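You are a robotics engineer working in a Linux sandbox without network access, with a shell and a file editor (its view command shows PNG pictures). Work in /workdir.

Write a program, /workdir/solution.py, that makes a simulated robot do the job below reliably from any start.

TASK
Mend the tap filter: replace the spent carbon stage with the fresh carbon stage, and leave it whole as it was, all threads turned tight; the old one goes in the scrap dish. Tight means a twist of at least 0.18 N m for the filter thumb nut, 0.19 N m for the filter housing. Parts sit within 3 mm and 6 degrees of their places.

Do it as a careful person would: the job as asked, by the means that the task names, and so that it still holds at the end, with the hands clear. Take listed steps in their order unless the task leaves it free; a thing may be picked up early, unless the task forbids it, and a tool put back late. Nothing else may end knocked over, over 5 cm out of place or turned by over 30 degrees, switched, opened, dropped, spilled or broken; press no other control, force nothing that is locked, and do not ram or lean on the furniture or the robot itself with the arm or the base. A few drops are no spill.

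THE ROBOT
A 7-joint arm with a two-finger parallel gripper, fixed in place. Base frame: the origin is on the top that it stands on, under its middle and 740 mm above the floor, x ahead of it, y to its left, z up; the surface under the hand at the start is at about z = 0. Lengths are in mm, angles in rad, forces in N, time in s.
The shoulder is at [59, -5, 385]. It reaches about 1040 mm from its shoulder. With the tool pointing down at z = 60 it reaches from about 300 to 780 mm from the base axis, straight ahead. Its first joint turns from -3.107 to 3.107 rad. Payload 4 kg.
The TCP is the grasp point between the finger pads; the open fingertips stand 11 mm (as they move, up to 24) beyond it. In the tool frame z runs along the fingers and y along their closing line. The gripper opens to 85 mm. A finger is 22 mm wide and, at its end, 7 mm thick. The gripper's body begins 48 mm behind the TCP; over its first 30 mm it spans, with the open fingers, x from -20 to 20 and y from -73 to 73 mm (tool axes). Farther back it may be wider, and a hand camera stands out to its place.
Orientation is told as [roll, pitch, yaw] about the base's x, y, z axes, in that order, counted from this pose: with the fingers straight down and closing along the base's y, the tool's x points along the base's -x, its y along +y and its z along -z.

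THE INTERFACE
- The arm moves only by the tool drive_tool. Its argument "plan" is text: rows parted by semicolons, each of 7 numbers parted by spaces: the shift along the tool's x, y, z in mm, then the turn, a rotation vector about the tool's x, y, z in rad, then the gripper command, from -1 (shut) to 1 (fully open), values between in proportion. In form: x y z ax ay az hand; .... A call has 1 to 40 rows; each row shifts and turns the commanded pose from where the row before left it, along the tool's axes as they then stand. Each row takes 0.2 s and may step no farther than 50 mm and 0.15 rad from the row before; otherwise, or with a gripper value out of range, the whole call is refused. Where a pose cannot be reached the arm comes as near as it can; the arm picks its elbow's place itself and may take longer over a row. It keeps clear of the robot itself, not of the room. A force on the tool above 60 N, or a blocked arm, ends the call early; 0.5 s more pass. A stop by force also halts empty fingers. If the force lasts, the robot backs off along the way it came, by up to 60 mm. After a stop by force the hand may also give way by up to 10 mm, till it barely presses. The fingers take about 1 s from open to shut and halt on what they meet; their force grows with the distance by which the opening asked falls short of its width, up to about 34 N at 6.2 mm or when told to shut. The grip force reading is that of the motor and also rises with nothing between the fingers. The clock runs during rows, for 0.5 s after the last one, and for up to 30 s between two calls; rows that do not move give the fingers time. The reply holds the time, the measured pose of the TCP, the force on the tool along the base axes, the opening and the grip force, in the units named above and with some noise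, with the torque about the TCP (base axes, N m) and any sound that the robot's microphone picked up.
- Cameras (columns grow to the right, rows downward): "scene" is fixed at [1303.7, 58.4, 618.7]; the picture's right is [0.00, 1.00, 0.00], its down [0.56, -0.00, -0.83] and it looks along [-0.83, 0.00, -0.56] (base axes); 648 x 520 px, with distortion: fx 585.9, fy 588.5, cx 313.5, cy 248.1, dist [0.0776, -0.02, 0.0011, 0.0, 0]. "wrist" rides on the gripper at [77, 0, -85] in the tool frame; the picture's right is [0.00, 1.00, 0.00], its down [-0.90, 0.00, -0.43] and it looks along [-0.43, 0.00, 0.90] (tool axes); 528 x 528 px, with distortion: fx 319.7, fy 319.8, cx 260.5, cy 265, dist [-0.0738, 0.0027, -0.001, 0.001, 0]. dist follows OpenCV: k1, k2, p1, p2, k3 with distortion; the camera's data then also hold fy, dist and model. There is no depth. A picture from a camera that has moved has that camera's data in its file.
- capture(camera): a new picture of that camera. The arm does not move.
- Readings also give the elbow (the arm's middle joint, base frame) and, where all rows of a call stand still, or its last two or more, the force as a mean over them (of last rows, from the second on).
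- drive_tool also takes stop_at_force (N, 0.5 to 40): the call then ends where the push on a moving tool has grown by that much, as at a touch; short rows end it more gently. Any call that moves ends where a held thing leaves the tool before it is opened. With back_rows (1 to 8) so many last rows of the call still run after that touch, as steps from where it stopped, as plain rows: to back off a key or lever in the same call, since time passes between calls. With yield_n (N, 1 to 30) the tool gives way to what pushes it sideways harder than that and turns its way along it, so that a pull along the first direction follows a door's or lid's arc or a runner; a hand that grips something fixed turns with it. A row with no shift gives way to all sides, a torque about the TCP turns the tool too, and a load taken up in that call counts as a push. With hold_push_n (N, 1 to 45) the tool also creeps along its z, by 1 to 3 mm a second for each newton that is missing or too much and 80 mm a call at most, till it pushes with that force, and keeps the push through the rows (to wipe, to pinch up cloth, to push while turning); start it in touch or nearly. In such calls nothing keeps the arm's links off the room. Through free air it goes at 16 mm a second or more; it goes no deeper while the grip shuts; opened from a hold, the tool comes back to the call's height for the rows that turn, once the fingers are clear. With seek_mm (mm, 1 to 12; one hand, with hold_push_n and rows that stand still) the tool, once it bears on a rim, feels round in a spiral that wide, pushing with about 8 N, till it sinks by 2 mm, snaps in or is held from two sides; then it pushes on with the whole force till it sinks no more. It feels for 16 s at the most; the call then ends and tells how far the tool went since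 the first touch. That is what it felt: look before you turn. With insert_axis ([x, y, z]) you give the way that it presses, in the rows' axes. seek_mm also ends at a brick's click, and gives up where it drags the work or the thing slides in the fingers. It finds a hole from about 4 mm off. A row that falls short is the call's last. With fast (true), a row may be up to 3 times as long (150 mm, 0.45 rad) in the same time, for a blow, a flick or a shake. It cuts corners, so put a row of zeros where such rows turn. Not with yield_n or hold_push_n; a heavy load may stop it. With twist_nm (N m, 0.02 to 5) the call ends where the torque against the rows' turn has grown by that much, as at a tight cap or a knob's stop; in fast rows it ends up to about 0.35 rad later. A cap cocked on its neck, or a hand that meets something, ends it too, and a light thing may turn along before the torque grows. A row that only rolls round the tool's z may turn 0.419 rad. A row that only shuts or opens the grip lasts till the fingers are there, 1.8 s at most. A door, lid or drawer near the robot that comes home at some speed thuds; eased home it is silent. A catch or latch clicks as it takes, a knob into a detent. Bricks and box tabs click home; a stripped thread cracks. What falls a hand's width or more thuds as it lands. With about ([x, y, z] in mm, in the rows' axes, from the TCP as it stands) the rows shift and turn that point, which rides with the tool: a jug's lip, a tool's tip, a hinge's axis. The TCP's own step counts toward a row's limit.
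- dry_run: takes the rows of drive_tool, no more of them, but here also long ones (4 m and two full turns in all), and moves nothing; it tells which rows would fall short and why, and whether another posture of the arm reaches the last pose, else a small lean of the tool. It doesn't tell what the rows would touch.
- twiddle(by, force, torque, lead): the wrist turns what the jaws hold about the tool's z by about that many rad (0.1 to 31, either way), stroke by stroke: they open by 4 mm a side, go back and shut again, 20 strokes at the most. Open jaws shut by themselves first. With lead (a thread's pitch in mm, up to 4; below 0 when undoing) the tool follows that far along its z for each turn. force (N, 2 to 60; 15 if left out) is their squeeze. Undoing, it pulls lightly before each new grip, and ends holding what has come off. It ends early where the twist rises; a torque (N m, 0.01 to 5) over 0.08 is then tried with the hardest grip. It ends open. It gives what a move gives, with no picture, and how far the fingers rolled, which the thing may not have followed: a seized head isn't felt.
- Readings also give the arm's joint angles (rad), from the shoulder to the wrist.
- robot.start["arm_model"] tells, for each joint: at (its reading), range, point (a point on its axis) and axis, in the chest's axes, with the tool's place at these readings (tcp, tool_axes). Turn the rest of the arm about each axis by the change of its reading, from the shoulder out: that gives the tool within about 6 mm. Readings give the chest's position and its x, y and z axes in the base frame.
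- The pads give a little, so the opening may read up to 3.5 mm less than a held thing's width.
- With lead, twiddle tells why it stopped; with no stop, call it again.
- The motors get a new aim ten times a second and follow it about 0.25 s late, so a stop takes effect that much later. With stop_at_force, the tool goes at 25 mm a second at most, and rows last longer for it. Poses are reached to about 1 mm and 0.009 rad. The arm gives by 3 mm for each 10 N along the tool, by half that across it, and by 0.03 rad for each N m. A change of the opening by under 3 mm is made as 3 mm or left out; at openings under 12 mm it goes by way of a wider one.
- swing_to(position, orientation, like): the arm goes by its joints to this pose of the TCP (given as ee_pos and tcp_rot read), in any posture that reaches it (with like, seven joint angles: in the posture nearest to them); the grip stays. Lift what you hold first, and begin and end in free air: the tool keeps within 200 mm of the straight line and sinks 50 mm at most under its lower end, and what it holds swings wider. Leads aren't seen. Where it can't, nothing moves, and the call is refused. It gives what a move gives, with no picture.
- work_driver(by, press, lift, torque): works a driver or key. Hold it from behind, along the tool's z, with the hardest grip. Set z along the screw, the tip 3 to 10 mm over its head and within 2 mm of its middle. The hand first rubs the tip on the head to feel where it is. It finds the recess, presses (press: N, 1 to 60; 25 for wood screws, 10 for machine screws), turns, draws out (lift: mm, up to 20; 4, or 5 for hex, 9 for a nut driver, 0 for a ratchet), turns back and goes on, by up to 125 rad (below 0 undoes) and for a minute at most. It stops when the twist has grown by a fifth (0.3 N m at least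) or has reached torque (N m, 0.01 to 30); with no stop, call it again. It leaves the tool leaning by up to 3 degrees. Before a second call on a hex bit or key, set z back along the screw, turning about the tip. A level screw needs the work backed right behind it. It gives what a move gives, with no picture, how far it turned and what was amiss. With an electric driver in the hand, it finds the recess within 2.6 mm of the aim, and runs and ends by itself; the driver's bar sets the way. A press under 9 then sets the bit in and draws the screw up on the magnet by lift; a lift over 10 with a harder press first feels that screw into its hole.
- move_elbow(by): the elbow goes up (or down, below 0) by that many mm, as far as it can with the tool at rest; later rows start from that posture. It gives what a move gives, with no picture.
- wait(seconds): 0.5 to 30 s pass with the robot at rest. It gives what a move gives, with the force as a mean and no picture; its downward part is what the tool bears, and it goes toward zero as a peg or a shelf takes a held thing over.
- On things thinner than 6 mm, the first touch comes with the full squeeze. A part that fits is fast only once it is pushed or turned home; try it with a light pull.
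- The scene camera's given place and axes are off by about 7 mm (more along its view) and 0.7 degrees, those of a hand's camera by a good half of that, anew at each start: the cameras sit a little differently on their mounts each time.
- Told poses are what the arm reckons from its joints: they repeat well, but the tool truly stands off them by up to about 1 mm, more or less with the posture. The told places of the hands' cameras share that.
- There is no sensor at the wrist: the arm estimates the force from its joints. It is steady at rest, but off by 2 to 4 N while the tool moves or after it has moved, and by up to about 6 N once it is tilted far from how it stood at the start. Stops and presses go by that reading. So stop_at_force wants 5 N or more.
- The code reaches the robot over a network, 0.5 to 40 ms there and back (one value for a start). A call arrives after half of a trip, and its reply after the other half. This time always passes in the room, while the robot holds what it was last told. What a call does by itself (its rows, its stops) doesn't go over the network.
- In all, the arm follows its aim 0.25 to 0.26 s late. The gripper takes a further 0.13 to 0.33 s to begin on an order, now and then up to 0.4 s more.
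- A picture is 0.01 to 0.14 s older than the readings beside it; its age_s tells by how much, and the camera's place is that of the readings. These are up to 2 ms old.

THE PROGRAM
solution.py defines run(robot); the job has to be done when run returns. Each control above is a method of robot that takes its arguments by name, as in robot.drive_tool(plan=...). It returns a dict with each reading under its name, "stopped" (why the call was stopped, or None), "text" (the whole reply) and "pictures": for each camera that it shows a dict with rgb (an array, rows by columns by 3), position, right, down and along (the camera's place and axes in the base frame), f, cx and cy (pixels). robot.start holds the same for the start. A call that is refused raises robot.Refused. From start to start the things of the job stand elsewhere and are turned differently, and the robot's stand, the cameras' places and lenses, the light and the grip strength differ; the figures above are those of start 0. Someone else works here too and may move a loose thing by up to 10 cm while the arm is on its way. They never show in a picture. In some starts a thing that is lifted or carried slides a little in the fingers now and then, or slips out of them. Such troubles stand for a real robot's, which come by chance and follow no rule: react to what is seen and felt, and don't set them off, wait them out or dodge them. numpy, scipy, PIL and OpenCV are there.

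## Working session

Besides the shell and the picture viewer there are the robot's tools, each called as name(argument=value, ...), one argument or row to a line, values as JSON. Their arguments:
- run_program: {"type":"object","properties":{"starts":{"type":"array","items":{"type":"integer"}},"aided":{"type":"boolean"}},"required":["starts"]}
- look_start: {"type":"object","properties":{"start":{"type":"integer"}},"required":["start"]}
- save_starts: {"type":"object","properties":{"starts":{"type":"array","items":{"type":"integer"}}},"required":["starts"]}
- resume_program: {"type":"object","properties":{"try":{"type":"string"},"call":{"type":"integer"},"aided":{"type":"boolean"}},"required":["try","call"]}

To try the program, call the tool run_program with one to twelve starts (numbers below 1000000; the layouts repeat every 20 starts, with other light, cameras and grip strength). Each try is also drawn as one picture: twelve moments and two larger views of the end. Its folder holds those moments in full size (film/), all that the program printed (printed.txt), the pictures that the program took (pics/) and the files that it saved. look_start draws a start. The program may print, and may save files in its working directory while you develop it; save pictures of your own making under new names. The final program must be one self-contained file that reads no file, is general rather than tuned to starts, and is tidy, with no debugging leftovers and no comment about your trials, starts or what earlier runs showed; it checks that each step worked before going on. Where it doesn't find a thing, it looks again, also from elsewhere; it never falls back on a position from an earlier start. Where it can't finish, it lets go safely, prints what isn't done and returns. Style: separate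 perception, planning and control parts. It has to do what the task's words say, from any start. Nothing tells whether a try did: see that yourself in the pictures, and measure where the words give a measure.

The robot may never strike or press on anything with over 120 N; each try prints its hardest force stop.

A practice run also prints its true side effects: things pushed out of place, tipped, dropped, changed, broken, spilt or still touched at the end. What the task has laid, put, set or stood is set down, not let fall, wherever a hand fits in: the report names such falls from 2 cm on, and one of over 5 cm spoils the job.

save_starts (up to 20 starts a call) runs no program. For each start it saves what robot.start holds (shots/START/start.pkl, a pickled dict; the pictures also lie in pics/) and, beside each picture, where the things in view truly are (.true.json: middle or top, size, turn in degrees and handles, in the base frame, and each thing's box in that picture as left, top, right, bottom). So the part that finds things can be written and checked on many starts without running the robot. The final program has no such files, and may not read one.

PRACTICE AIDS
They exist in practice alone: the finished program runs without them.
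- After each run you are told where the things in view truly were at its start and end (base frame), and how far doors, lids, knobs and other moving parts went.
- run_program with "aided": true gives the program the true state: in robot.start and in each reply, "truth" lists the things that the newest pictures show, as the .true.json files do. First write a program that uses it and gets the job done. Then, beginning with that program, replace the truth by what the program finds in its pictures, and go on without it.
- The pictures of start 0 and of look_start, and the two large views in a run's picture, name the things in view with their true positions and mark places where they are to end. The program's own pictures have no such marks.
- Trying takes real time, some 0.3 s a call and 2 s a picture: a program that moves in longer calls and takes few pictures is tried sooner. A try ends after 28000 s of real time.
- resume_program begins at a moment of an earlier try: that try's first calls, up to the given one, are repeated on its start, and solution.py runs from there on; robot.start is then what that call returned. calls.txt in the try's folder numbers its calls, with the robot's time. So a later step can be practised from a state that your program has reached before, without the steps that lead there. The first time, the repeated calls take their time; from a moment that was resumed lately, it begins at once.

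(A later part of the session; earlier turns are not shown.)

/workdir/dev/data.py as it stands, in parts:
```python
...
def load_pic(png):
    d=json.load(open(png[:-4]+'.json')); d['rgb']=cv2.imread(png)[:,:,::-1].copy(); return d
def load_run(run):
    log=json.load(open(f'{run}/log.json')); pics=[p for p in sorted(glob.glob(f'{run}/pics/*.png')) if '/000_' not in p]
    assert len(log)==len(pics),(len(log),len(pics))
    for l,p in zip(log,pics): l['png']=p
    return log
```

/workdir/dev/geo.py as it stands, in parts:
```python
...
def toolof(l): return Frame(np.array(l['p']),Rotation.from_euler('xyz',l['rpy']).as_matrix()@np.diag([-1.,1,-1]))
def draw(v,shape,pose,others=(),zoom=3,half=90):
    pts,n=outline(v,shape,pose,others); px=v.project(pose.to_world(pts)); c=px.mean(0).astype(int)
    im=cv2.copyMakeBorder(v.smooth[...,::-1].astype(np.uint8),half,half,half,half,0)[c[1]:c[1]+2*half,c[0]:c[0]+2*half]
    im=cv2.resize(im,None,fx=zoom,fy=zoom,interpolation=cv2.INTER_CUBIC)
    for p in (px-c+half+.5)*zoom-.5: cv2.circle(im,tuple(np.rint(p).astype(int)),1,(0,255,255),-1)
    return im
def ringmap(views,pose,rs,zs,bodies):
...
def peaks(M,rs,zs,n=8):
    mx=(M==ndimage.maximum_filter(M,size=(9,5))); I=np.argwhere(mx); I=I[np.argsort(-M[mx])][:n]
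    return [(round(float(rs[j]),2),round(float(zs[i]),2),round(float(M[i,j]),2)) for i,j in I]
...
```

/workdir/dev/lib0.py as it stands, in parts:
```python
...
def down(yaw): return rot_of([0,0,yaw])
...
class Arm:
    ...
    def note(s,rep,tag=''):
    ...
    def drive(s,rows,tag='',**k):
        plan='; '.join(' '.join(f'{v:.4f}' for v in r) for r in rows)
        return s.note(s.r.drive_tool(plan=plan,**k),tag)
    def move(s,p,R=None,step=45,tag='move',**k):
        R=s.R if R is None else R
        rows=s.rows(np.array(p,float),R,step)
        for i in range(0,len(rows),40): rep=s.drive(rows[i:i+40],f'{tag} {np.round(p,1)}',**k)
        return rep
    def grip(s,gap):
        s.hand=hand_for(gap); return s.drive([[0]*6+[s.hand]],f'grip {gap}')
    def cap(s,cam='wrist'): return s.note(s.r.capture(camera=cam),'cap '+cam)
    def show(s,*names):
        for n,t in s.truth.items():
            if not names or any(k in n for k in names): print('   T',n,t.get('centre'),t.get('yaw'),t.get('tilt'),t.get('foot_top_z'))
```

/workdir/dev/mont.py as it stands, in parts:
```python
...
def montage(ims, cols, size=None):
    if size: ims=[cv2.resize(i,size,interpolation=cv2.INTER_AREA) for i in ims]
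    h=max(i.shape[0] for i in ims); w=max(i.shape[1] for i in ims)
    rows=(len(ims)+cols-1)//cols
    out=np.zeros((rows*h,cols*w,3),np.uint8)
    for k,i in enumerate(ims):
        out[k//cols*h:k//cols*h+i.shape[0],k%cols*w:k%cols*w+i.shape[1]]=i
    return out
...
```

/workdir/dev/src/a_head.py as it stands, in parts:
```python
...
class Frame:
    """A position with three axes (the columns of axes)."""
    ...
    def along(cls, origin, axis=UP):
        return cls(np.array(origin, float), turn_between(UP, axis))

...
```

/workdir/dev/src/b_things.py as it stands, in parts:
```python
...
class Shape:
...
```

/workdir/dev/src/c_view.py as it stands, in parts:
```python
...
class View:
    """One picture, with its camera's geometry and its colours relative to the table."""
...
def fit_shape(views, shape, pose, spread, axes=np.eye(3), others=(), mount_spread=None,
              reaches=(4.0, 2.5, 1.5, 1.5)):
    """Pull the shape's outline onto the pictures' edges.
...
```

View /workdir/dev/z.png

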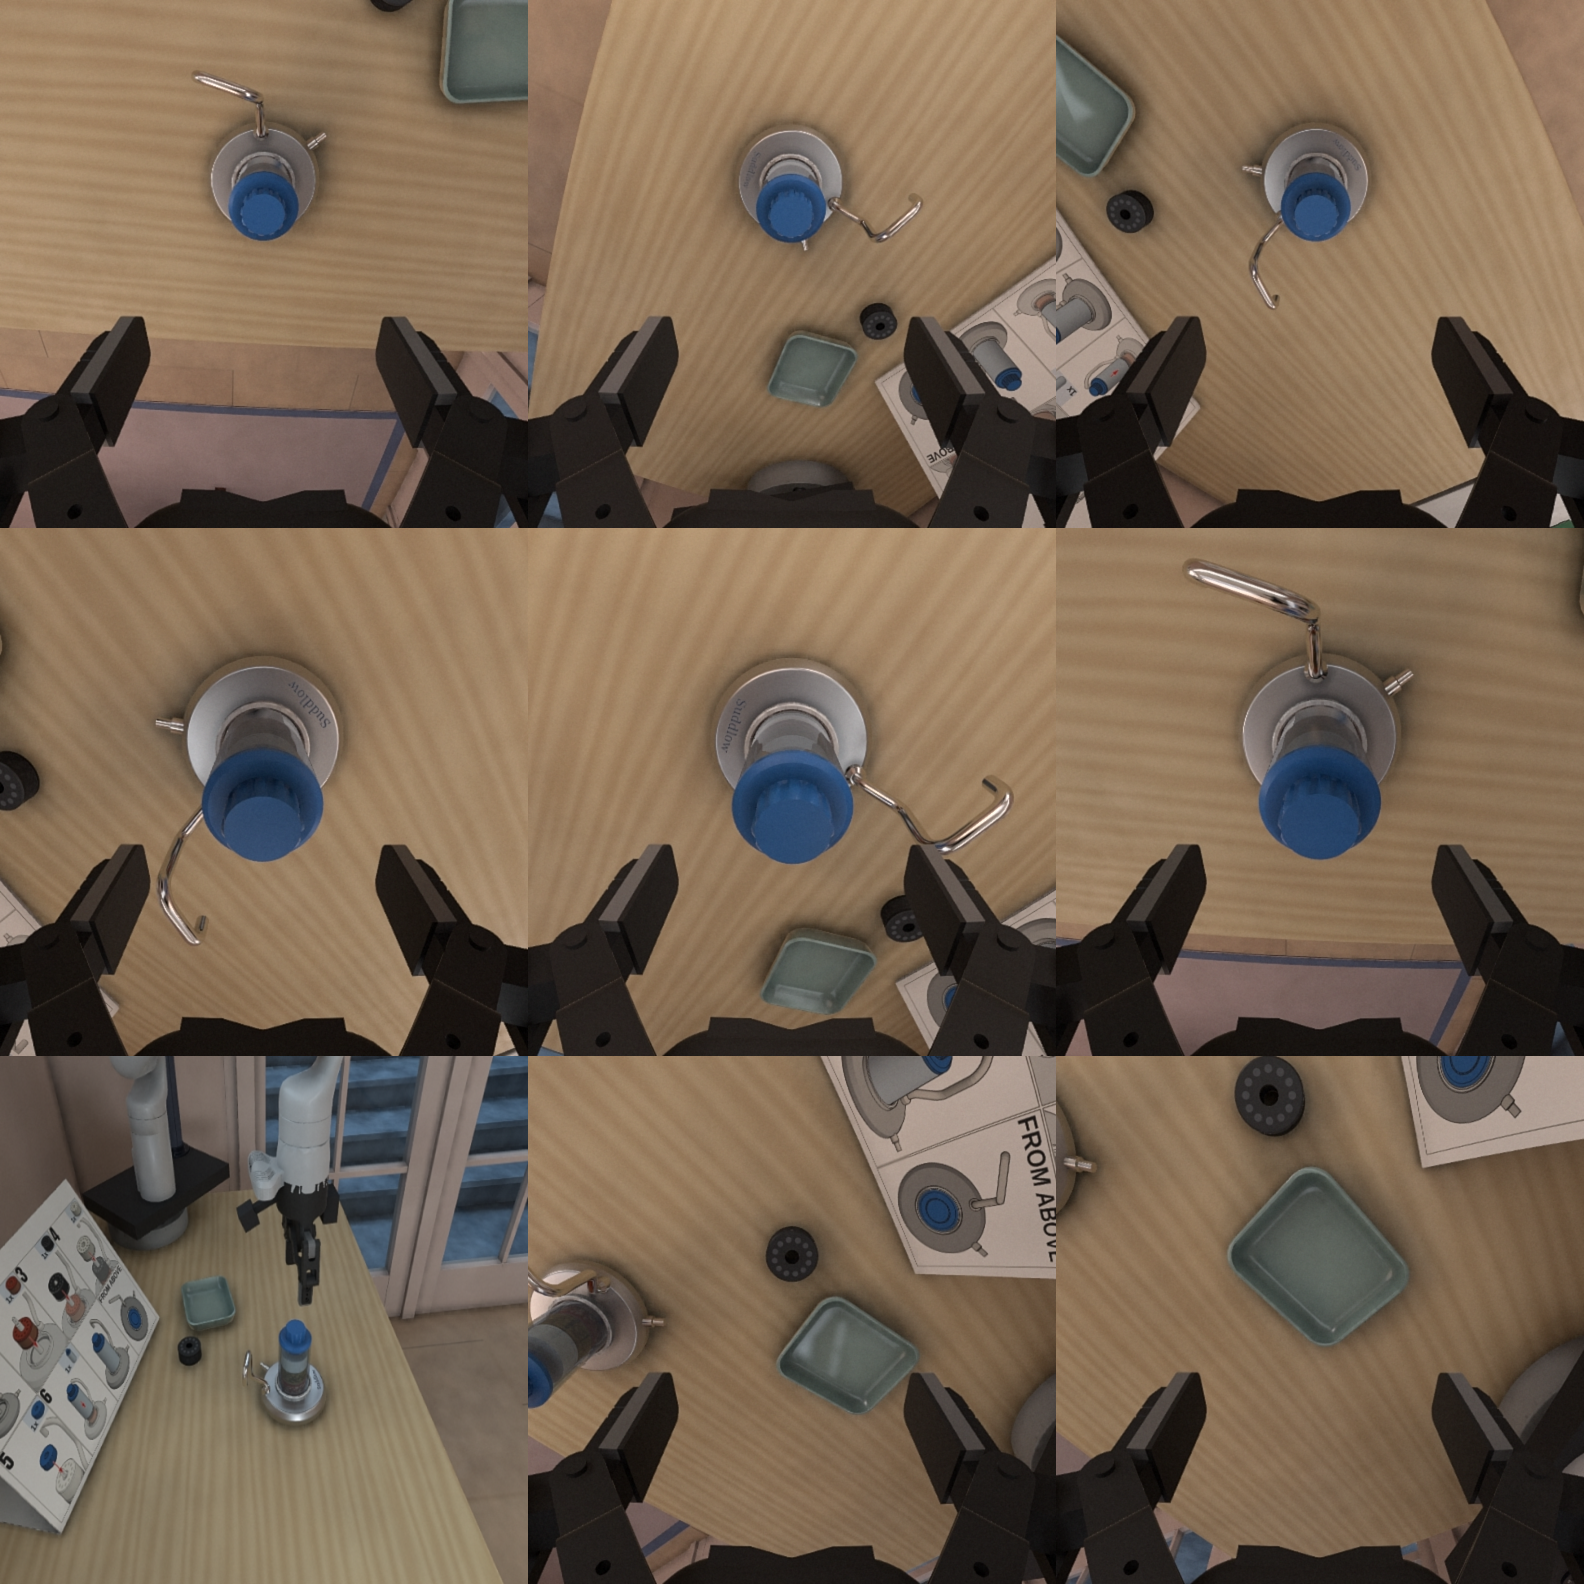

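```bash
cd /workdir && cat > dev/geo2.py <<'E'
from dev.geo import *
from dev.mont import montage
ims=[]
for s in (0,9,10,11):
    L=load_run(f'runs/011_start{s}'); mount=np.zeros(6)
    V=[View(load_pic(l['png']),mount,toolof(l),l['gap']) for l in L[:6]]
    c=L[0]['truth']['filter housing']['centre']
    H=Shape(((29.5,-22,-20),(27,-20,-16),(17,-16,0),(28,-117,-22),(58,-141,-119)),((29.5,-20),(16.7,0),(58.4,-119)))
    pose=Frame.along([c[0],c[1],141])
    f=fit_shape(V,H,pose,[5,5,0,0,0,0],mount_spread=[3,3,3,.008,.008,.008],reaches=(14,10,6,4,2.5,1.5,1.5)); mount[:]=f.mount
    print(s,c,f.pose.origin,f.support,mount[:3],np.degrees(mount[3:]))
    for rs,zs in ((np.arange(14,20,.2),np.arange(-6,6,.5)),(np.arange(24,32,.2),np.arange(-30,-10,.5)),(np.arange(28,38,.25),np.arange(-120,-102,.5)),(np.arange(54,68,.25),np.arange(-143,-112,1.))):
        print('  ',peaks(ringmap(V,f.pose,rs,zs,[]),rs,zs+141,3))
    ims+=[draw(V[1],H,f.pose,zoom=3,half=73),draw(V[4],H,f.pose,zoom=2,half=110)]
cv2.imwrite('dev/z.png',montage(ims,4))
E
time python3 -m dev.geo2
```

```text
0 [495.0, 160.0, 83.0] [495.71 161.22 141.  ] 0.8837792642140468 [0.98 3.25 0.43] [ 0.11  0.03 -0.09]
   [(16.6, 141.5, 0.66)]
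   [(29.8, 121.0, 0.79), (27.4, 126.5, 0.59), (24.6, 120.0, 0.37)]
   [(31.75, 30.5, 0.55), (35.25, 32.5, 0.54), (29.0, 26.5, 0.49)]
   [(58.5, 21.0, 0.68), (64.0, 2.0, 0.49), (67.75, 16.0, 0.46)]
9 [622.0, -175.0, 83.0] [ 620.63 -174.03  141.  ] 0.8948247078464107 [0.01 1.36 2.92] [-0.37 -0.26 -0.04]
   [(16.8, 141.5, 0.6), (18.6, 146.5, 0.42)]
   [(29.8, 121.5, 0.75), (24.8, 120.0, 0.35), (24.0, 118.5, 0.35)]
   [(31.75, 30.5, 0.54), (35.25, 30.5, 0.54), (29.0, 27.0, 0.43)]
   [(58.5, 22.0, 0.66), (64.0, 1.0, 0.46), (67.75, 19.0, 0.43)]
10 [404.0, 284.0, 83.0] [403.79 284.9  141.  ] 0.843906510851419 [0.54 1.63 4.25] [-0.24 -0.06  0.51]
   [(16.6, 141.5, 0.63)]
   [(29.8, 121.5, 0.77), (24.6, 120.0, 0.37)]
   [(31.75, 32.0, 0.54), (35.25, 33.5, 0.52), (32.5, 21.0, 0.48)]
   [(58.5, 22.0, 0.67), (63.5, 3.0, 0.5), (67.75, 18.0, 0.45)]
11 [638.0, -215.0, 83.0] [ 638.57 -214.27  141.  ] 0.8528428093645485 [ 3.66  1.77 -8.34] [-0.53  0.04 -0.07]
   [(17.0, 142.0, 0.6), (18.6, 146.5, 0.45)]
   [(29.8, 121.0, 0.76), (24.6, 120.5, 0.37)]
   [(31.75, 32.0, 0.56), (35.25, 31.0, 0.55), (29.0, 27.5, 0.45)]
   [(58.25, 24.0, 0.66), (63.75, 4.0, 0.49), (67.75, 20.0, 0.43)]
real	0m11.896s
user	0m13.328s
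sys	0m0.160s
```

View /workdir/dev/z.png

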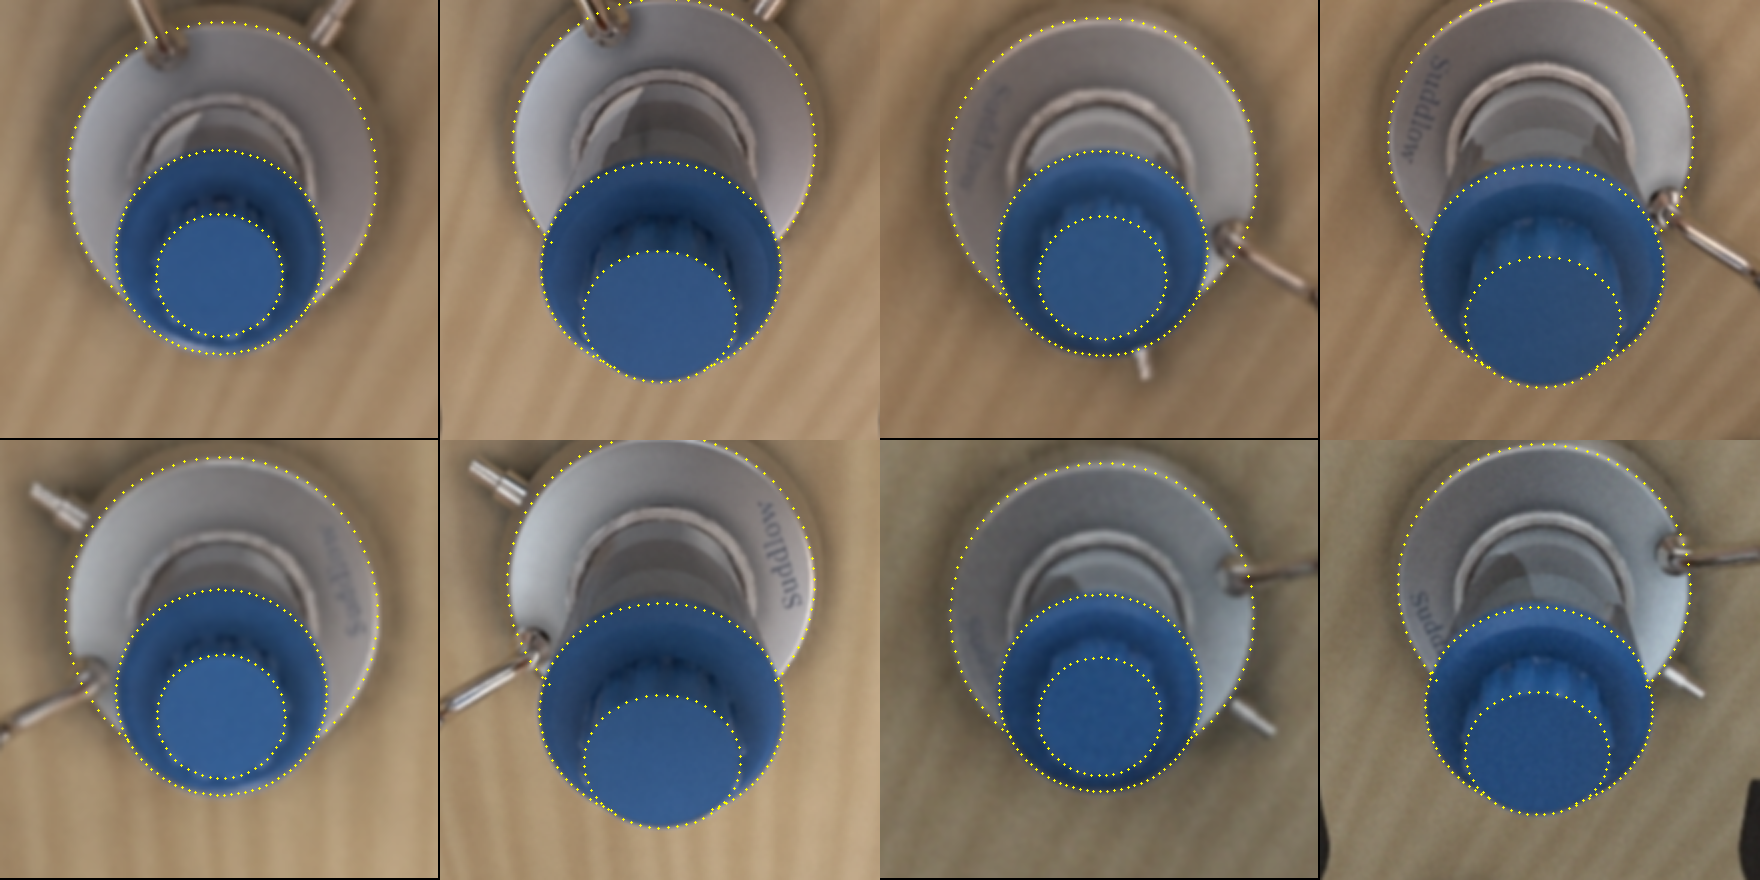

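```bash
cd /workdir
cat > dev/e10.py <<'E'
def run(robot):
    a=Arm(robot)
    az=lambda p: math.atan2(p[1],p[0]-60)
    c=np.array(a.truth['filter housing']['centre'][:2])
    off={495:0,622:1.5,404:3,638:4.5}[int(c[0])]
    a.move([*a.p[:2],330])
    q=[az(c),.6,0,1.6,0,.94,0]
    a.note(robot.swing_to(position=[*c,280],orientation=[0,0,az(c)-np.pi],like=q),'swing')
    a.grip(55); a.move([*c,149],down(az(c)-np.pi)); a.grip(0)
    for i in range(4):
        r=a.note(robot.twiddle(by=-30,force=30,lead=-3),'undo')
        if r['stopped']: break
    a.hand=-1
    p=a.p; a.move(p+[0,0,110],step=20); a.note(robot.wait(seconds=.5)); a.cap()
    a.move(p+[0,0,110],down(az(c)-np.pi)); 
    a.move(p+[off,0,12],step=20); a.note(robot.wait(seconds=.5)); a.cap()
    a.drive([[0,0,2,0,0,0,-1]]*15,'lower',stop_at_force=6)
    a.note(robot.wait(seconds=.5)); a.cap()
    a.drive([[0,0,0,0,0,0,-1]]*6,'seek',hold_push_n=8,seek_mm=5)
    a.drive([[0,0,0,0,0,.3,-1]]*6,'roll',hold_push_n=6)
    for i in range(3):
        r=a.note(robot.twiddle(by=31,force=25,lead=3,torque=0.3),'do')
        if r['stopped']: break
    a.cap(); a.show('housing','foot')
    a.hand=1; a.grip(85); a.move(a.p+[0,0,80])
E
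cat dev/lib0.py dev/e10.py > solution.py; cat dev/pr.sh
```

```text
#!/bin/bash
sed -e "s/| joints allow a turn about the tool's z of/| jt/; s/wrist_torque/tq/; s/finger_gap/gap/; s/grasp_force/gf/; s/time_s/t/; s/ee_pos/p/; s/tcp_rot/r/; s/ft_force/F/; s/mean force/mF/" $1/printed.txt
```

run_program(
  starts=[0,9,10,11],
  aided=true,
)

```text
start 0: the program ran to its end; ended at 181 s after 23 calls; force stops 0; side effects: none; picture: runs/012_start0/film.png
truly, at the start (base frame, mm): filter foot middle [514.0, 173.0, 62.0], turned -48.0 degrees; mineral stage middle [495.0, 160.0, 36.0], turned -48.0 degrees; fresh carbon stage middle [672.0, -2.0, 12.0], turned -101.0 degrees; sediment stage middle [495.0, 160.0, 84.0], turned -48.0 degrees; filter thumb nut middle [495.0, 160.0, 103.0], turned -48.0 degrees; filter housing middle [495.0, 160.0, 83.0], turned -48.0 degrees; spent carbon stage middle [495.0, 160.0, 60.0], turned -48.0 degrees; filter scrap top [758.0, 174.0, 5.0], turned -36.0 degrees; leaflet middle [577.0, 444.0, 133.0], turned 9.0 degrees
truly, at the end (base frame, mm): filter foot middle [471.0, 160.0, 62.0], turned 105.0 degrees; mineral stage middle [493.0, 162.0, 36.0], turned 105.0 degrees; fresh carbon stage middle [672.0, -2.0, 12.0], turned -101.0 degrees; sediment stage middle [493.0, 162.0, 84.0], turned 105.0 degrees; filter thumb nut middle [493.0, 162.0, 103.0], turned 105.0 degrees; filter housing middle [493.0, 162.0, 88.0], turned 51.0 degrees; spent carbon stage middle [493.0, 162.0, 60.0], turned 105.0 degrees; filter scrap top [758.0, 174.0, 5.0], turned -36.0 degrees; leaflet middle [577.0, 444.0, 133.0], turned 9.0 degrees; scrap dish middle [758.0, 174.0, 13.0], turned -36.0 degrees
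strokes: 6 | j3,7 -0.98 2.90
[undo] t: 146.1 | p: [493.6, 160.8, 156.5] | r: [-0.007, 0.002, -1.682] | F: [-0.3, -1.0, 0.0] | tq: [0.25, -0.1, -0.04] | gap: 53.6 | fingers rolled: -3.368 | strokes: 6 | stopped: it turns too hard, or the strokes slip, at about 0.67 N m | j3,7 -0.36 0.80
[move [493.6 160.8 266.5]] t: 147.8 | p: [493.6, 160.4, 266.4] | r: [-0.007, 0.002, -1.681] | F: [0.0, -0.9, -0.6] | tq: [0.14, 0.01, 0.01] | gap: 0.0 | j3,7 -0.43 0.88
[] t: 148.9 | p: [493.7, 160.9, 266.0] | r: [-0.007, 0.0, -1.681] | F: [-0.5, -1.4, 0.2] | tq: [0.19, -0.01, -0.03] | gap: 0.0 | j3,7 -0.43 0.88
[move [493.6 160.8 266.5]] t: 151.2 | p: [493.1, 160.5, 266.8] | r: [0.0, 0.0, -2.789] | F: [1.4, 0.4, -0.3] | tq: [-0.11, 0.12, 0.0] | gap: 0.0 | j3,7 -0.14 -0.07
[move [493.6 160.8 168.5]] t: 152.7 | p: [494.0, 161.0, 171.3] | r: [0.0, 0.0, -2.787] | F: [-2.1, -1.8, 6.6] | tq: [-0.01, 0.0, -0.03] | gap: 0.0 | j3,7 -0.12 -0.10
[] t: 153.7 | p: [494.0, 161.0, 171.3] | r: [0.0, 0.0, -2.787] | F: [-2.1, -1.8, 6.6] | tq: [0.0, 0.01, -0.06] | gap: 0.0 | j3,7 -0.12 -0.10
[lower] t: 154.9 | p: [493.9, 161.0, 171.3] | r: [0.0, 0.0, -2.787] | F: [-1.0, 0.0, 1.0] | tq: [-0.16, -0.12, -0.12] | gap: 0.0 | stopped in row 3: the force on the tool changed by as much as was asked; the commanded pose now lies on the ro | j3,7 -0.12 -0.10
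[] t: 156.0 | p: [494.0, 161.0, 171.3] | r: [0.0, 0.001, -2.787] | F: [-0.7, 0.1, 0.0] | tq: [-0.15, -0.13, -0.12] | gap: 0.0 | j3,7 -0.12 -0.10
[seek] t: 173.1 | p: [494.6, 154.4, 171.2] | r: [0.002, 0.015, -2.787] | F: [5.5, 1.2, 7.7] | tq: [-0.06, 0.0, -0.01] | gap: 0.0 | the tool went since the first touch: [0.5, -6.4, -0.1] | j3,7 -0.12 -0.09
[roll] t: 176.3 | p: [490.3, 154.1, 170.7] | r: [-0.005, 0.0, 1.697] | F: [-0.2, -2.0, 5.3] | tq: [0.2, -0.11, 0.14] | gap: 0.0 | j3,7 0.39 -1.47
[do] t: 178.4 | p: [489.3, 153.1, 170.6] | r: [-0.002, 0.0, 1.697] | F: [-0.9, -1.6, -0.1] | tq: [0.13, 0.02, 0.02] | gap: 0.0 | fingers rolled: 0.0 | strokes: 0 | stopped: the jaws are shut, and hold nothing | j3,7 0.39 -1.47
   T filter foot [471.0, 160.0, 62.0] 105.0 0 [0.0, 125.0]
   T filter housing [493.0, 162.0, 88.0] 51.0 0 [30.0, 147.0]
[grip 85] t: 180.3 | p: [489.5, 153.2, 170.8] | r: [-0.002, 0.0, 1.697] | F: [-0.8, -1.6, -1.6] | tq: [0.26, -0.04, 0.05] | gap: 85.2 | j3,7 0.39 -1.47
[move [489.5 153.2 250.8]] t: 181.2 | p: [489.5, 153.1, 251.3] | r: [-0.005, -0.003, 1.695] | F: [0.1, -0.7, 0.0] | tq: [-0.07, 0.07, -0.07] | gap: 85.2 | j3,7 0.45 -1.53

start 9: the program ran to its end; ended at 190 s after 23 calls; force stops 0; side effects: none; picture: runs/012_start9/film.png
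truly, at the start (base frame, mm): filter foot middle [605.0, -190.0, 62.0], turned 141.0 degrees; mineral stage middle [622.0, -175.0, 36.0], turned 141.0 degrees; fresh carbon stage middle [401.0, -236.0, 12.0], turned -51.0 degrees; sediment stage middle [622.0, -175.0, 84.0], turned 141.0 degrees; filter housing middle [622.0, -175.0, 83.0], turned 141.0 degrees; spent carbon stage middle [622.0, -175.0, 60.0], turned 141.0 degrees; filter scrap top [345.0, -121.0, 5.0], turned 144.0 degrees; scrap dish middle [345.0, -121.0, 13.0], turned 144.0 degrees
truly, at the end (base frame, mm): filter foot middle [597.0, -188.0, 62.0], turned 134.0 degrees; mineral stage middle [616.0, -174.0, 36.0], turned 134.0 degrees; fresh carbon stage middle [401.0, -236.0, 12.0], turned -51.0 degrees; sediment stage middle [616.0, -174.0, 84.0], turned 134.0 degrees; filter thumb nut middle [616.0, -174.0, 103.0], turned 134.0 degrees; filter housing middle [616.0, -174.0, 83.0], turned -7.0 degrees; spent carbon stage middle [616.0, -174.0, 60.0], turned 134.0 degrees; filter scrap top [345.0, -121.0, 5.0], turned 144.0 degrees; scrap dish middle [345.0, -121.0, 13.0], turned 144.0 degrees; leaflet middle [289.0, -442.0, 133.0], turned 117.0 degrees
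p: 36.0 | fingers rolled: -3.142 | strokes: 2 | stopped: it has come off its thread and is still held | j3,7 -0.66 2.93
[move [ 621.5 -175.4  271.4]] t: 108.2 | p: [621.3, -175.1, 271.3] | r: [-0.002, 0.007, -0.108] | F: [0.6, -1.0, -1.4] | tq: [0.21, 0.01, -0.08] | gap: 36.0 | j3,7 -0.71 3.00
[] t: 109.2 | p: [621.7, -175.3, 271.0] | r: [-0.002, 0.007, -0.108] | F: [0.4, -0.9, -1.0] | tq: [0.16, 0.01, -0.06] | gap: 36.0 | j3,7 -0.71 3.00
[move [ 621.5 -175.4  271.4]] t: 111.1 | p: [621.5, -175.7, 271.4] | r: [0.0, 0.007, 0.316] | F: [0.5, -0.5, -0.4] | tq: [0.12, 0.11, -0.05] | gap: 36.0 | out of reach, approached as far as the arm can: row 4 (row 4: joint 7 at its end (1 is at the shoulder); short | j3,7 -1.83 3.06
[move [ 623.  -175.4  173.4]] t: 112.6 | p: [622.9, -174.7, 172.9] | r: [0.0, 0.005, 0.316] | F: [1.0, -0.4, 1.3] | tq: [-0.06, 0.23, 0.03] | gap: 36.0 | j3,7 -1.70 3.02
[] t: 113.6 | p: [622.7, -174.3, 173.5] | r: [0.0, 0.005, 0.316] | F: [1.0, -0.5, 1.2] | tq: [-0.06, 0.25, 0.03] | gap: 36.0 | j3,7 -1.70 3.02
[lower] t: 116.2 | p: [621.0, -175.5, 155.9] | r: [0.002, 0.007, 0.316] | F: [-1.1, -1.3, 0.8] | tq: [0.12, 0.12, 0.0] | gap: 36.0 | stopped in row 10: the force on the tool changed by as much as was asked; the commanded pose now lies on the r | j3,7 -1.67 3.01
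[] t: 117.2 | p: [621.1, -175.6, 155.9] | r: [0.004, 0.009, 0.316] | F: [-5.6, -0.8, 2.3] | tq: [0.13, 0.11, -0.01] | gap: 36.0 | j3,7 -1.67 3.01
[seek] t: 134.3 | p: [619.2, -173.2, 156.6] | r: [-0.021, 0.002, 0.312] | F: [2.6, -12.5, 8.3] | tq: [0.12, 0.07, -0.24] | gap: 36.0 | the tool went since the first touch: [-1.8, 2.5, 0.9] | j3,7 -1.61 2.98
[roll] t: 137.5 | p: [618.1, -171.7, 156.2] | r: [-0.003, -0.021, -1.482] | F: [1.4, -9.6, 4.0] | tq: [-0.2, 0.02, -0.15] | gap: 36.0 | j3,7 -1.40 1.22
[do] t: 188.0 | p: [614.2, -175.1, 152.2] | r: [0.005, 0.009, 1.286] | F: [0.2, 1.2, 0.4] | tq: [-0.16, 0.05, -0.17] | gap: 53.1 | fingers rolled: 10.402 | strokes: 5 | stopped: the twist at the wrist rose to the torque asked for | j3,7 0.17 -1.45
   T filter foot [597.0, -188.0, 62.0] 134.0 0 [0.0, 125.0]
   T filter housing [616.0, -174.0, 83.0] -7.0 0 [24.0, 141.0]
[grip 85] t: 189.5 | p: [614.2, -175.1, 152.2] | r: [0.005, 0.009, 1.286] | F: [0.2, 1.2, 0.4] | tq: [-0.16, 0.05, -0.17] | gap: 85.3 | j3,7 0.17 -1.45
[move [ 614.2 -175.1  232.2]] t: 190.4 | p: [614.7, -176.0, 232.4] | r: [0.003, 0.009, 1.284] | F: [0.7, 0.5, 0.2] | tq: [0.0, 0.16, -0.18] | gap: 85.3 | j3,7 0.19 -1.46

start 10: the program ran to its end; ended at 173 s after 22 calls; force stops 0; side effects: none; picture: runs/012_start10/film.png
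truly, at the start (base frame, mm): filter foot middle [386.0, 299.0, 62.0], turned 60.0 degrees; mineral stage middle [404.0, 284.0, 36.0], turned 60.0 degrees; fresh carbon stage middle [459.0, 447.0, 12.0], turned 91.0 degrees; sediment stage middle [404.0, 284.0, 84.0], turned 60.0 degrees; filter housing middle [404.0, 284.0, 83.0], turned 60.0 degrees; spent carbon stage middle [404.0, 284.0, 60.0], turned 60.0 degrees; filter scrap top [606.0, 580.0, 5.0], turned 82.0 degrees; leaflet middle [209.0, 621.0, 133.0], turned 38.0 degrees; scrap dish middle [606.0, 580.0, 13.0], turned 82.0 degrees
truly, at the end (base frame, mm): filter foot middle [386.0, 299.0, 62.0], turned 60.0 degrees; mineral stage middle [404.0, 284.0, 36.0], turned 60.0 degrees; fresh carbon stage middle [459.0, 447.0, 12.0], turned 91.0 degrees; sediment stage middle [404.0, 284.0, 84.0], turned 60.0 degrees; filter housing middle [404.0, 284.0, 83.0], turned 100.0 degrees; spent carbon stage middle [404.0, 284.0, 60.0], turned 60.0 degrees; filter scrap top [606.0, 580.0, 5.0], turned 82.0 degrees; leaflet middle [209.0, 621.0, 133.0], turned 38.0 degrees; scrap dish middle [606.0, 580.0, 13.0], turned 82.0 degrees
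 | stopped: it has come off its thread and is still held | j3,7 -1.02 2.85
[move [403.5 283.7 270.4]] t: 82.9 | p: [403.9, 283.5, 270.9] | r: [0.012, -0.002, 1.215] | F: [-1.1, -0.7, 0.0] | tq: [-0.03, -0.14, -0.13] | gap: 36.0 | j3,7 -1.24 2.95
[] t: 84.0 | p: [403.9, 283.6, 270.4] | r: [0.01, -0.002, 1.215] | F: [-1.1, -0.6, 0.2] | tq: [-0.04, -0.14, -0.12] | gap: 36.0 | j3,7 -1.24 2.95
[move [403.5 283.7 270.4]] t: 85.8 | p: [401.9, 283.4, 270.1] | r: [0.007, -0.005, 1.759] | F: [-0.5, -0.1, -0.1] | tq: [-0.04, 0.04, -0.06] | gap: 36.0 | out of reach, approached as far as the arm can: row 5 (row 5: joint 6, 7 at its end (1 is at the shoulder); sh | j3,7 -2.08 3.06
[move [406.5 283.7 172.4]] t: 87.3 | p: [405.4, 282.1, 192.4] | r: [0.01, -0.007, 1.751] | F: [-0.6, -0.4, -0.1] | tq: [0.18, 0.01, 0.04] | gap: 36.0 | out of reach, approached as far as the arm can: row 5 (row 5: joint 6, 7 at its end (1 is at the shoulder); sh | j3,7 -2.04 3.06
[] t: 88.3 | p: [405.5, 282.1, 192.7] | r: [0.012, -0.007, 1.751] | F: [-0.9, -0.3, -0.1] | tq: [0.22, 0.0, 0.08] | gap: 36.0 | j3,7 -2.04 3.06
[lower] t: 92.1 | p: [404.2, 282.1, 163.0] | r: [0.003, -0.002, 1.749] | F: [-1.3, -0.9, -0.1] | tq: [0.1, -0.01, 0.0] | gap: 36.0 | j3,7 -2.03 3.06
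[] t: 93.1 | p: [404.3, 282.1, 163.0] | r: [0.002, -0.002, 1.749] | F: [-1.2, -0.9, 0.0] | tq: [0.11, -0.01, 0.02] | gap: 36.0 | j3,7 -2.03 3.06
[seek] t: 105.7 | p: [404.3, 282.1, 163.0] | r: [0.003, -0.002, 1.749] | F: [-1.2, -0.7, -0.1] | tq: [0.1, -0.01, 0.0] | gap: 36.0 | out of reach, approached as far as the arm can: row 1, 2, 3, 4, 5, 6 (row 1: joint 6, 7 at its end (1 is at th | j3,7 -2.03 3.06
[roll] t: 109.1 | p: [403.8, 284.1, 155.0] | r: [0.007, 0.009, -0.047] | F: [-1.8, 3.1, 4.6] | tq: [0.24, 0.08, 0.11] | gap: 36.0 | j3,7 -1.89 1.27
[do] t: 170.3 | p: [403.7, 284.6, 149.7] | r: [-0.009, 0.007, -0.74] | F: [-1.4, -1.4, 1.2] | tq: [0.05, -0.13, 0.02] | gap: 53.6 | fingers rolled: 10.978 | strokes: 6 | stopped: the twist at the wrist rose to the torque asked for | j3,7 -0.88 0.96
   T filter foot [386.0, 299.0, 62.0] 60.0 0 [0.0, 125.0]
   T filter housing [404.0, 284.0, 83.0] 100.0 0 [24.0, 141.0]
[grip 85] t: 171.7 | p: [403.7, 284.6, 149.7] | r: [-0.009, 0.007, -0.74] | F: [-1.4, -1.4, 1.1] | tq: [0.06, -0.13, 0.02] | gap: 85.3 | j3,7 -0.88 0.96
[move [403.7 284.6 229.7]] t: 172.6 | p: [403.8, 284.4, 230.5] | r: [-0.005, 0.007, -0.738] | F: [-1.5, -1.0, -0.2] | tq: [0.07, -0.19, 0.01] | gap: 85.3 | j3,7 -0.99 1.07

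start 11: the program ran to its end; ended at 196 s after 23 calls; force stops 0; side effects: none; picture: runs/012_start11/film.png
truly, at the start (base frame, mm): filter foot middle [634.0, -238.0, 62.0], turned -179.0 degrees; mineral stage middle [638.0, -215.0, 36.0], turned -179.0 degrees; fresh carbon stage middle [464.0, -102.0, 12.0], turned -108.0 degrees; sediment stage middle [638.0, -215.0, 84.0], turned -179.0 degrees; filter thumb nut middle [638.0, -215.0, 103.0], turned -179.0 degrees; filter housing middle [638.0, -215.0, 83.0], turned -179.0 degrees; spent carbon stage middle [638.0, -215.0, 60.0], turned -179.0 degrees; filter scrap top [345.0, -36.0, 5.0], turned 104.0 degrees; leaflet middle [355.0, -411.0, 133.0], turned 145.0 degrees; scrap dish middle [345.0, -36.0, 13.0], turned 104.0 degrees
truly, at the end (base frame, mm): filter foot middle [659.0, -209.0, 62.0], turned -37.0 degrees; mineral stage middle [643.0, -225.0, 36.0], turned -37.0 degrees; fresh carbon stage middle [464.0, -102.0, 12.0], turned -108.0 degrees; sediment stage middle [643.0, -225.0, 84.0], turned -37.0 degrees; filter thumb nut middle [643.0, -225.0, 103.0], turned -36.0 degrees; filter housing middle [643.0, -225.0, 83.0], turned -8.0 degrees; spent carbon stage middle [643.0, -225.0, 60.0], turned -37.0 degrees; filter scrap top [345.0, -36.0, 5.0], turned 104.0 degrees; leaflet middle [355.0, -411.0, 133.0], turned 145.0 degrees; scrap dish middle [345.0, -36.0, 13.0], turned 104.0 degrees
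s rolled: -3.159 | strokes: 3 | stopped: it has come off its thread and is still held | j3,7 -0.59 2.91
[move [ 641.2 -219.7  270.3]] t: 114.7 | p: [641.0, -220.3, 270.2] | r: [0.003, 0.002, -0.274] | F: [-0.1, 4.2, -2.6] | tq: [-0.61, 0.11, -0.07] | gap: 35.7 | j3,7 -0.63 2.96
[] t: 115.7 | p: [641.0, -220.3, 269.8] | r: [0.002, 0.002, -0.274] | F: [-0.1, 4.2, -2.5] | tq: [-0.61, 0.11, -0.07] | gap: 35.7 | j3,7 -0.63 2.96
[move [ 641.2 -219.7  270.3]] t: 117.7 | p: [641.0, -220.3, 269.8] | r: [0.004, 0.002, 0.15] | F: [0.4, 1.6, -3.2] | tq: [-0.26, 0.04, -0.06] | gap: 35.7 | out of reach, approached as far as the arm can: row 4 (row 4: joint 7 at its end (1 is at the shoulder); short | j3,7 -1.83 3.06
[move [ 645.7 -219.7  172.3]] t: 119.2 | p: [644.7, -220.5, 172.0] | r: [0.003, 0.009, 0.15] | F: [-4.0, 0.6, -1.2] | tq: [-0.15, 0.05, 0.04] | gap: 35.7 | j3,7 -1.65 3.03
[] t: 120.2 | p: [644.7, -220.5, 172.0] | r: [0.001, 0.009, 0.15] | F: [-4.1, 0.6, -1.4] | tq: [-0.15, 0.04, 0.05] | gap: 35.7 | j3,7 -1.65 3.03
[lower] t: 123.2 | p: [643.1, -221.2, 155.8] | r: [0.007, 0.002, 0.15] | F: [-6.8, 2.9, -0.3] | tq: [-0.51, -0.26, 0.13] | gap: 35.3 | stopped in row 12: the force on the tool changed by as much as was asked; the commanded pose now lies on the r | j3,7 -1.63 3.02
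[] t: 124.2 | p: [643.5, -221.1, 156.0] | r: [0.007, 0.004, 0.15] | F: [-7.4, 3.3, -0.3] | tq: [-0.54, -0.1, 0.19] | gap: 35.3 | j3,7 -1.63 3.02
[seek] t: 141.1 | p: [641.1, -224.7, 155.2] | r: [-0.005, -0.011, 0.075] | F: [3.3, -3.2, 7.1] | tq: [0.28, 0.03, -0.21] | gap: 35.3 | the tool went since the first touch: [-2.3, -3.8, -0.7] | j3,7 -1.57 2.94
[roll] t: 144.3 | p: [642.7, -223.6, 154.2] | r: [0.002, -0.01, -1.724] | F: [5.9, -0.4, 6.7] | tq: [-0.18, 0.23, -0.09] | gap: 35.3 | j3,7 -1.35 1.17
[do] t: 193.3 | p: [642.8, -224.6, 149.1] | r: [-0.007, 0.004, 1.138] | F: [-0.6, 2.4, -1.2] | tq: [-0.27, -0.19, 0.01] | gap: 52.4 | fingers rolled: 10.507 | strokes: 5 | stopped: the twist at the wrist rose to the torque asked for | j3,7 0.05 -1.61
   T filter foot [659.0, -209.0, 62.0] -37.0 0 [0.0, 125.0]
   T filter housing [643.0, -225.0, 83.0] -8.0 0 [24.0, 141.0]
[grip 85] t: 194.8 | p: [642.8, -224.6, 149.1] | r: [-0.007, 0.004, 1.138] | F: [-0.6, 2.6, -1.3] | tq: [-0.29, -0.18, 0.01] | gap: 85.1 | j3,7 0.05 -1.61
[move [ 642.8 -224.6  229.1]] t: 195.7 | p: [642.7, -224.3, 229.8] | r: [-0.009, 0.004, 1.138] | F: [0.4, 2.5, -2.3] | tq: [-0.34, 0.0, -0.04] | gap: 85.1 | j3,7 0.06 -1.61
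```

```bash
cd /workdir && for s in 0 9 10 11; do echo == $s; head -9 runs/012_start$s/printed.txt | tail -6 | cut -c1-330; done; cat runs/012_start0/calls.txt | head -12 | cut -c1-200
```

```text
== 0
[grip 55] t: 10.4 | p: [495.2, 160.3, 280.0] | r: [-0.002, -0.002, -2.787] | F: [-0.3, -0.4, -0.6] | tq: [0.17, -0.14, 0.1] | gap: 55.2 | j3,7 -0.02 -0.00
[move [495. 160. 149.]] t: 11.6 | p: [495.4, 159.7, 149.3] | r: [-0.002, -0.003, -2.787] | F: [-0.4, 0.1, 0.3] | tq: [0.01, -0.24, -0.07] | gap: 55.2 | j3,7 -0.01 -0.01
[grip 0] t: 13.4 | p: [494.9, 160.1, 148.8] | r: [0.0, 0.005, -2.793] | F: [0.2, 3.3, -0.9] | tq: [-0.28, 0.03, -0.05] | gap: 36.0 | j3,7 -0.01 -0.01
[undo] t: 85.4 | p: [496.1, 160.8, 155.4] | r: [0.007, -0.004, 0.888] | F: [1.0, -1.1, 0.4] | tq: [0.13, 0.05, -0.06] | gap: 53.6 | fingers rolled: -13.107 | strokes: 6 | j3,7 -0.98 2.90
[undo] t: 146.1 | p: [493.6, 160.8, 156.5] | r: [-0.007, 0.002, -1.682] | F: [-0.3, -1.0, 0.0] | tq: [0.25, -0.1, -0.04] | gap: 53.6 | fingers rolled: -3.368 | strokes: 6 | stopped: it turns too hard, or the strokes slip, at about 0.67 N m | j3,7 -0.36 0.80
[move [493.6 160.8 266.5]] t: 147.8 | p: [493.6, 160.4, 266.4] | r: [-0.007, 0.002, -1.681] | F: [0.0, -0.9, -0.6] | tq: [0.14, 0.01, 0.01] | gap: 0.0 | j3,7 -0.43 0.88
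== 9
[grip 55] t: 10.8 | p: [622.3, -175.2, 279.8] | r: [0.002, -0.004, 2.836] | F: [0.5, 0.5, 0.4] | tq: [-0.15, 0.18, -0.05] | gap: 55.1 | j3,7 0.37 0.17
[move [ 622. -175.  149.]] t: 11.9 | p: [622.7, -174.8, 149.8] | r: [0.0, 0.002, 2.845] | F: [0.7, -0.2, 0.8] | tq: [-0.08, 0.05, -0.01] | gap: 55.1 | j3,7 0.32 0.22
[grip 0] t: 13.4 | p: [622.0, -175.7, 149.8] | r: [0.002, 0.004, 2.845] | F: [0.3, -1.9, 0.5] | tq: [-0.11, 0.01, -0.07] | gap: 36.0 | j3,7 0.32 0.22
[undo] t: 86.6 | p: [621.3, -176.1, 155.7] | r: [-0.003, 0.011, -0.112] | F: [0.7, -0.1, 1.7] | tq: [-0.14, -0.01, -0.01] | gap: 53.6 | fingers rolled: -12.758 | strokes: 6 | j3,7 -0.64 2.94
[undo] t: 106.5 | p: [621.5, -175.4, 161.4] | r: [-0.002, 0.007, -0.108] | F: [0.8, 0.4, -1.5] | tq: [0.15, 0.07, -0.37] | gap: 36.0 | fingers rolled: -3.142 | strokes: 2 | stopped: it has come off its thread and is still held | j3,7 -0.66 2.93
[move [ 621.5 -175.4  271.4]] t: 108.2 | p: [621.3, -175.1, 271.3] | r: [-0.002, 0.007, -0.108] | F: [0.6, -1.0, -1.4] | tq: [0.21, 0.01, -0.08] | gap: 36.0 | j3,7 -0.71 3.00
== 10
[grip 55] t: 9.5 | p: [403.8, 284.3, 280.0] | r: [-0.004, 0.0, -2.451] | F: [-1.2, -1.3, -0.3] | tq: [0.06, 0.02, 0.02] | gap: 55.1 | j3,7 -0.00 0.01
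[move [404. 284. 149.]] t: 10.6 | p: [405.0, 283.0, 148.4] | r: [0.003, -0.002, -2.452] | F: [-0.4, -1.5, 0.9] | tq: [0.2, 0.08, 0.13] | gap: 55.1 | j3,7 -0.00 -0.00
[grip 0] t: 12.4 | p: [403.9, 284.4, 149.1] | r: [0.002, 0.0, -2.45] | F: [-1.6, 1.4, 0.5] | tq: [0.11, -0.08, -0.09] | gap: 36.0 | j3,7 -0.01 -0.01
[undo] t: 81.2 | p: [403.5, 283.7, 160.4] | r: [0.011, -0.002, 1.216] | F: [-0.3, -0.9, -0.1] | tq: [0.11, -0.07, -0.03] | gap: 36.0 | fingers rolled: -13.107 | strokes: 6 | stopped: it has come off its thread and is still held | j3,7 -1.02 2.85
[move [403.5 283.7 270.4]] t: 82.9 | p: [403.9, 283.5, 270.9] | r: [0.012, -0.002, 1.215] | F: [-1.1, -0.7, 0.0] | tq: [-0.03, -0.14, -0.13] | gap: 36.0 | j3,7 -1.24 2.95
[] t: 84.0 | p: [403.9, 283.6, 270.4] | r: [0.01, -0.002, 1.215] | F: [-1.1, -0.6, 0.2] | tq: [-0.04, -0.14, -0.12] | gap: 36.0 | j3,7 -1.24 2.95
== 11
[grip 55] t: 10.0 | p: [638.0, -214.8, 279.6] | r: [0.0, -0.005, 2.784] | F: [-0.4, 1.9, -0.1] | tq: [-0.26, -0.11, 0.02] | gap: 55.1 | j3,7 0.34 0.15
[move [ 638. -215.  149.]] t: 11.1 | p: [638.8, -215.8, 150.0] | r: [0.0, 0.004, 2.784] | F: [-0.1, 1.5, 0.2] | tq: [-0.18, 0.02, -0.06] | gap: 55.1 | j3,7 0.32 0.19
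[grip 0] t: 12.8 | p: [638.0, -215.1, 149.3] | r: [-0.002, 0.002, 2.784] | F: [-2.0, 3.6, -1.0] | tq: [-0.21, -0.1, -0.12] | gap: 36.1 | j3,7 0.32 0.19
[undo] t: 84.2 | p: [637.8, -215.1, 156.0] | r: [0.004, 0.002, -0.354] | F: [-1.4, 1.7, -2.4] | tq: [-0.14, -0.15, -0.08] | gap: 53.6 | fingers rolled: -12.584 | strokes: 6 | j3,7 -0.56 2.83
[undo] t: 113.0 | p: [641.2, -219.7, 160.3] | r: [0.002, 0.002, -0.274] | F: [-1.3, 0.4, -2.7] | tq: [0.12, -0.21, -0.2] | gap: 35.7 | fingers rolled: -3.159 | strokes: 3 | stopped: it has come off its thread and is still held | j3,7 -0.59 2.91
[move [ 641.2 -219.7  270.3]] t: 114.7 | p: [641.0, -220.3, 270.2] | r: [0.003, 0.002, -0.274] | F: [-0.1, 4.2, -2.6] | tq: [-0.61, 0.11, -0.07] | gap: 35.7 | j3,7 -0.63 2.96
1 1.2 s drive_tool
2 9.1 s swing_to
3 10.4 s drive_tool
4 11.6 s drive_tool
5 13.4 s drive_tool
6 85.4 s twiddle
7 146.1 s twiddle
8 147.8 s drive_tool
9 148.9 s wait
10 148.9 s capture
11 151.2 s drive_tool
12 152.7 s drive_tool
```

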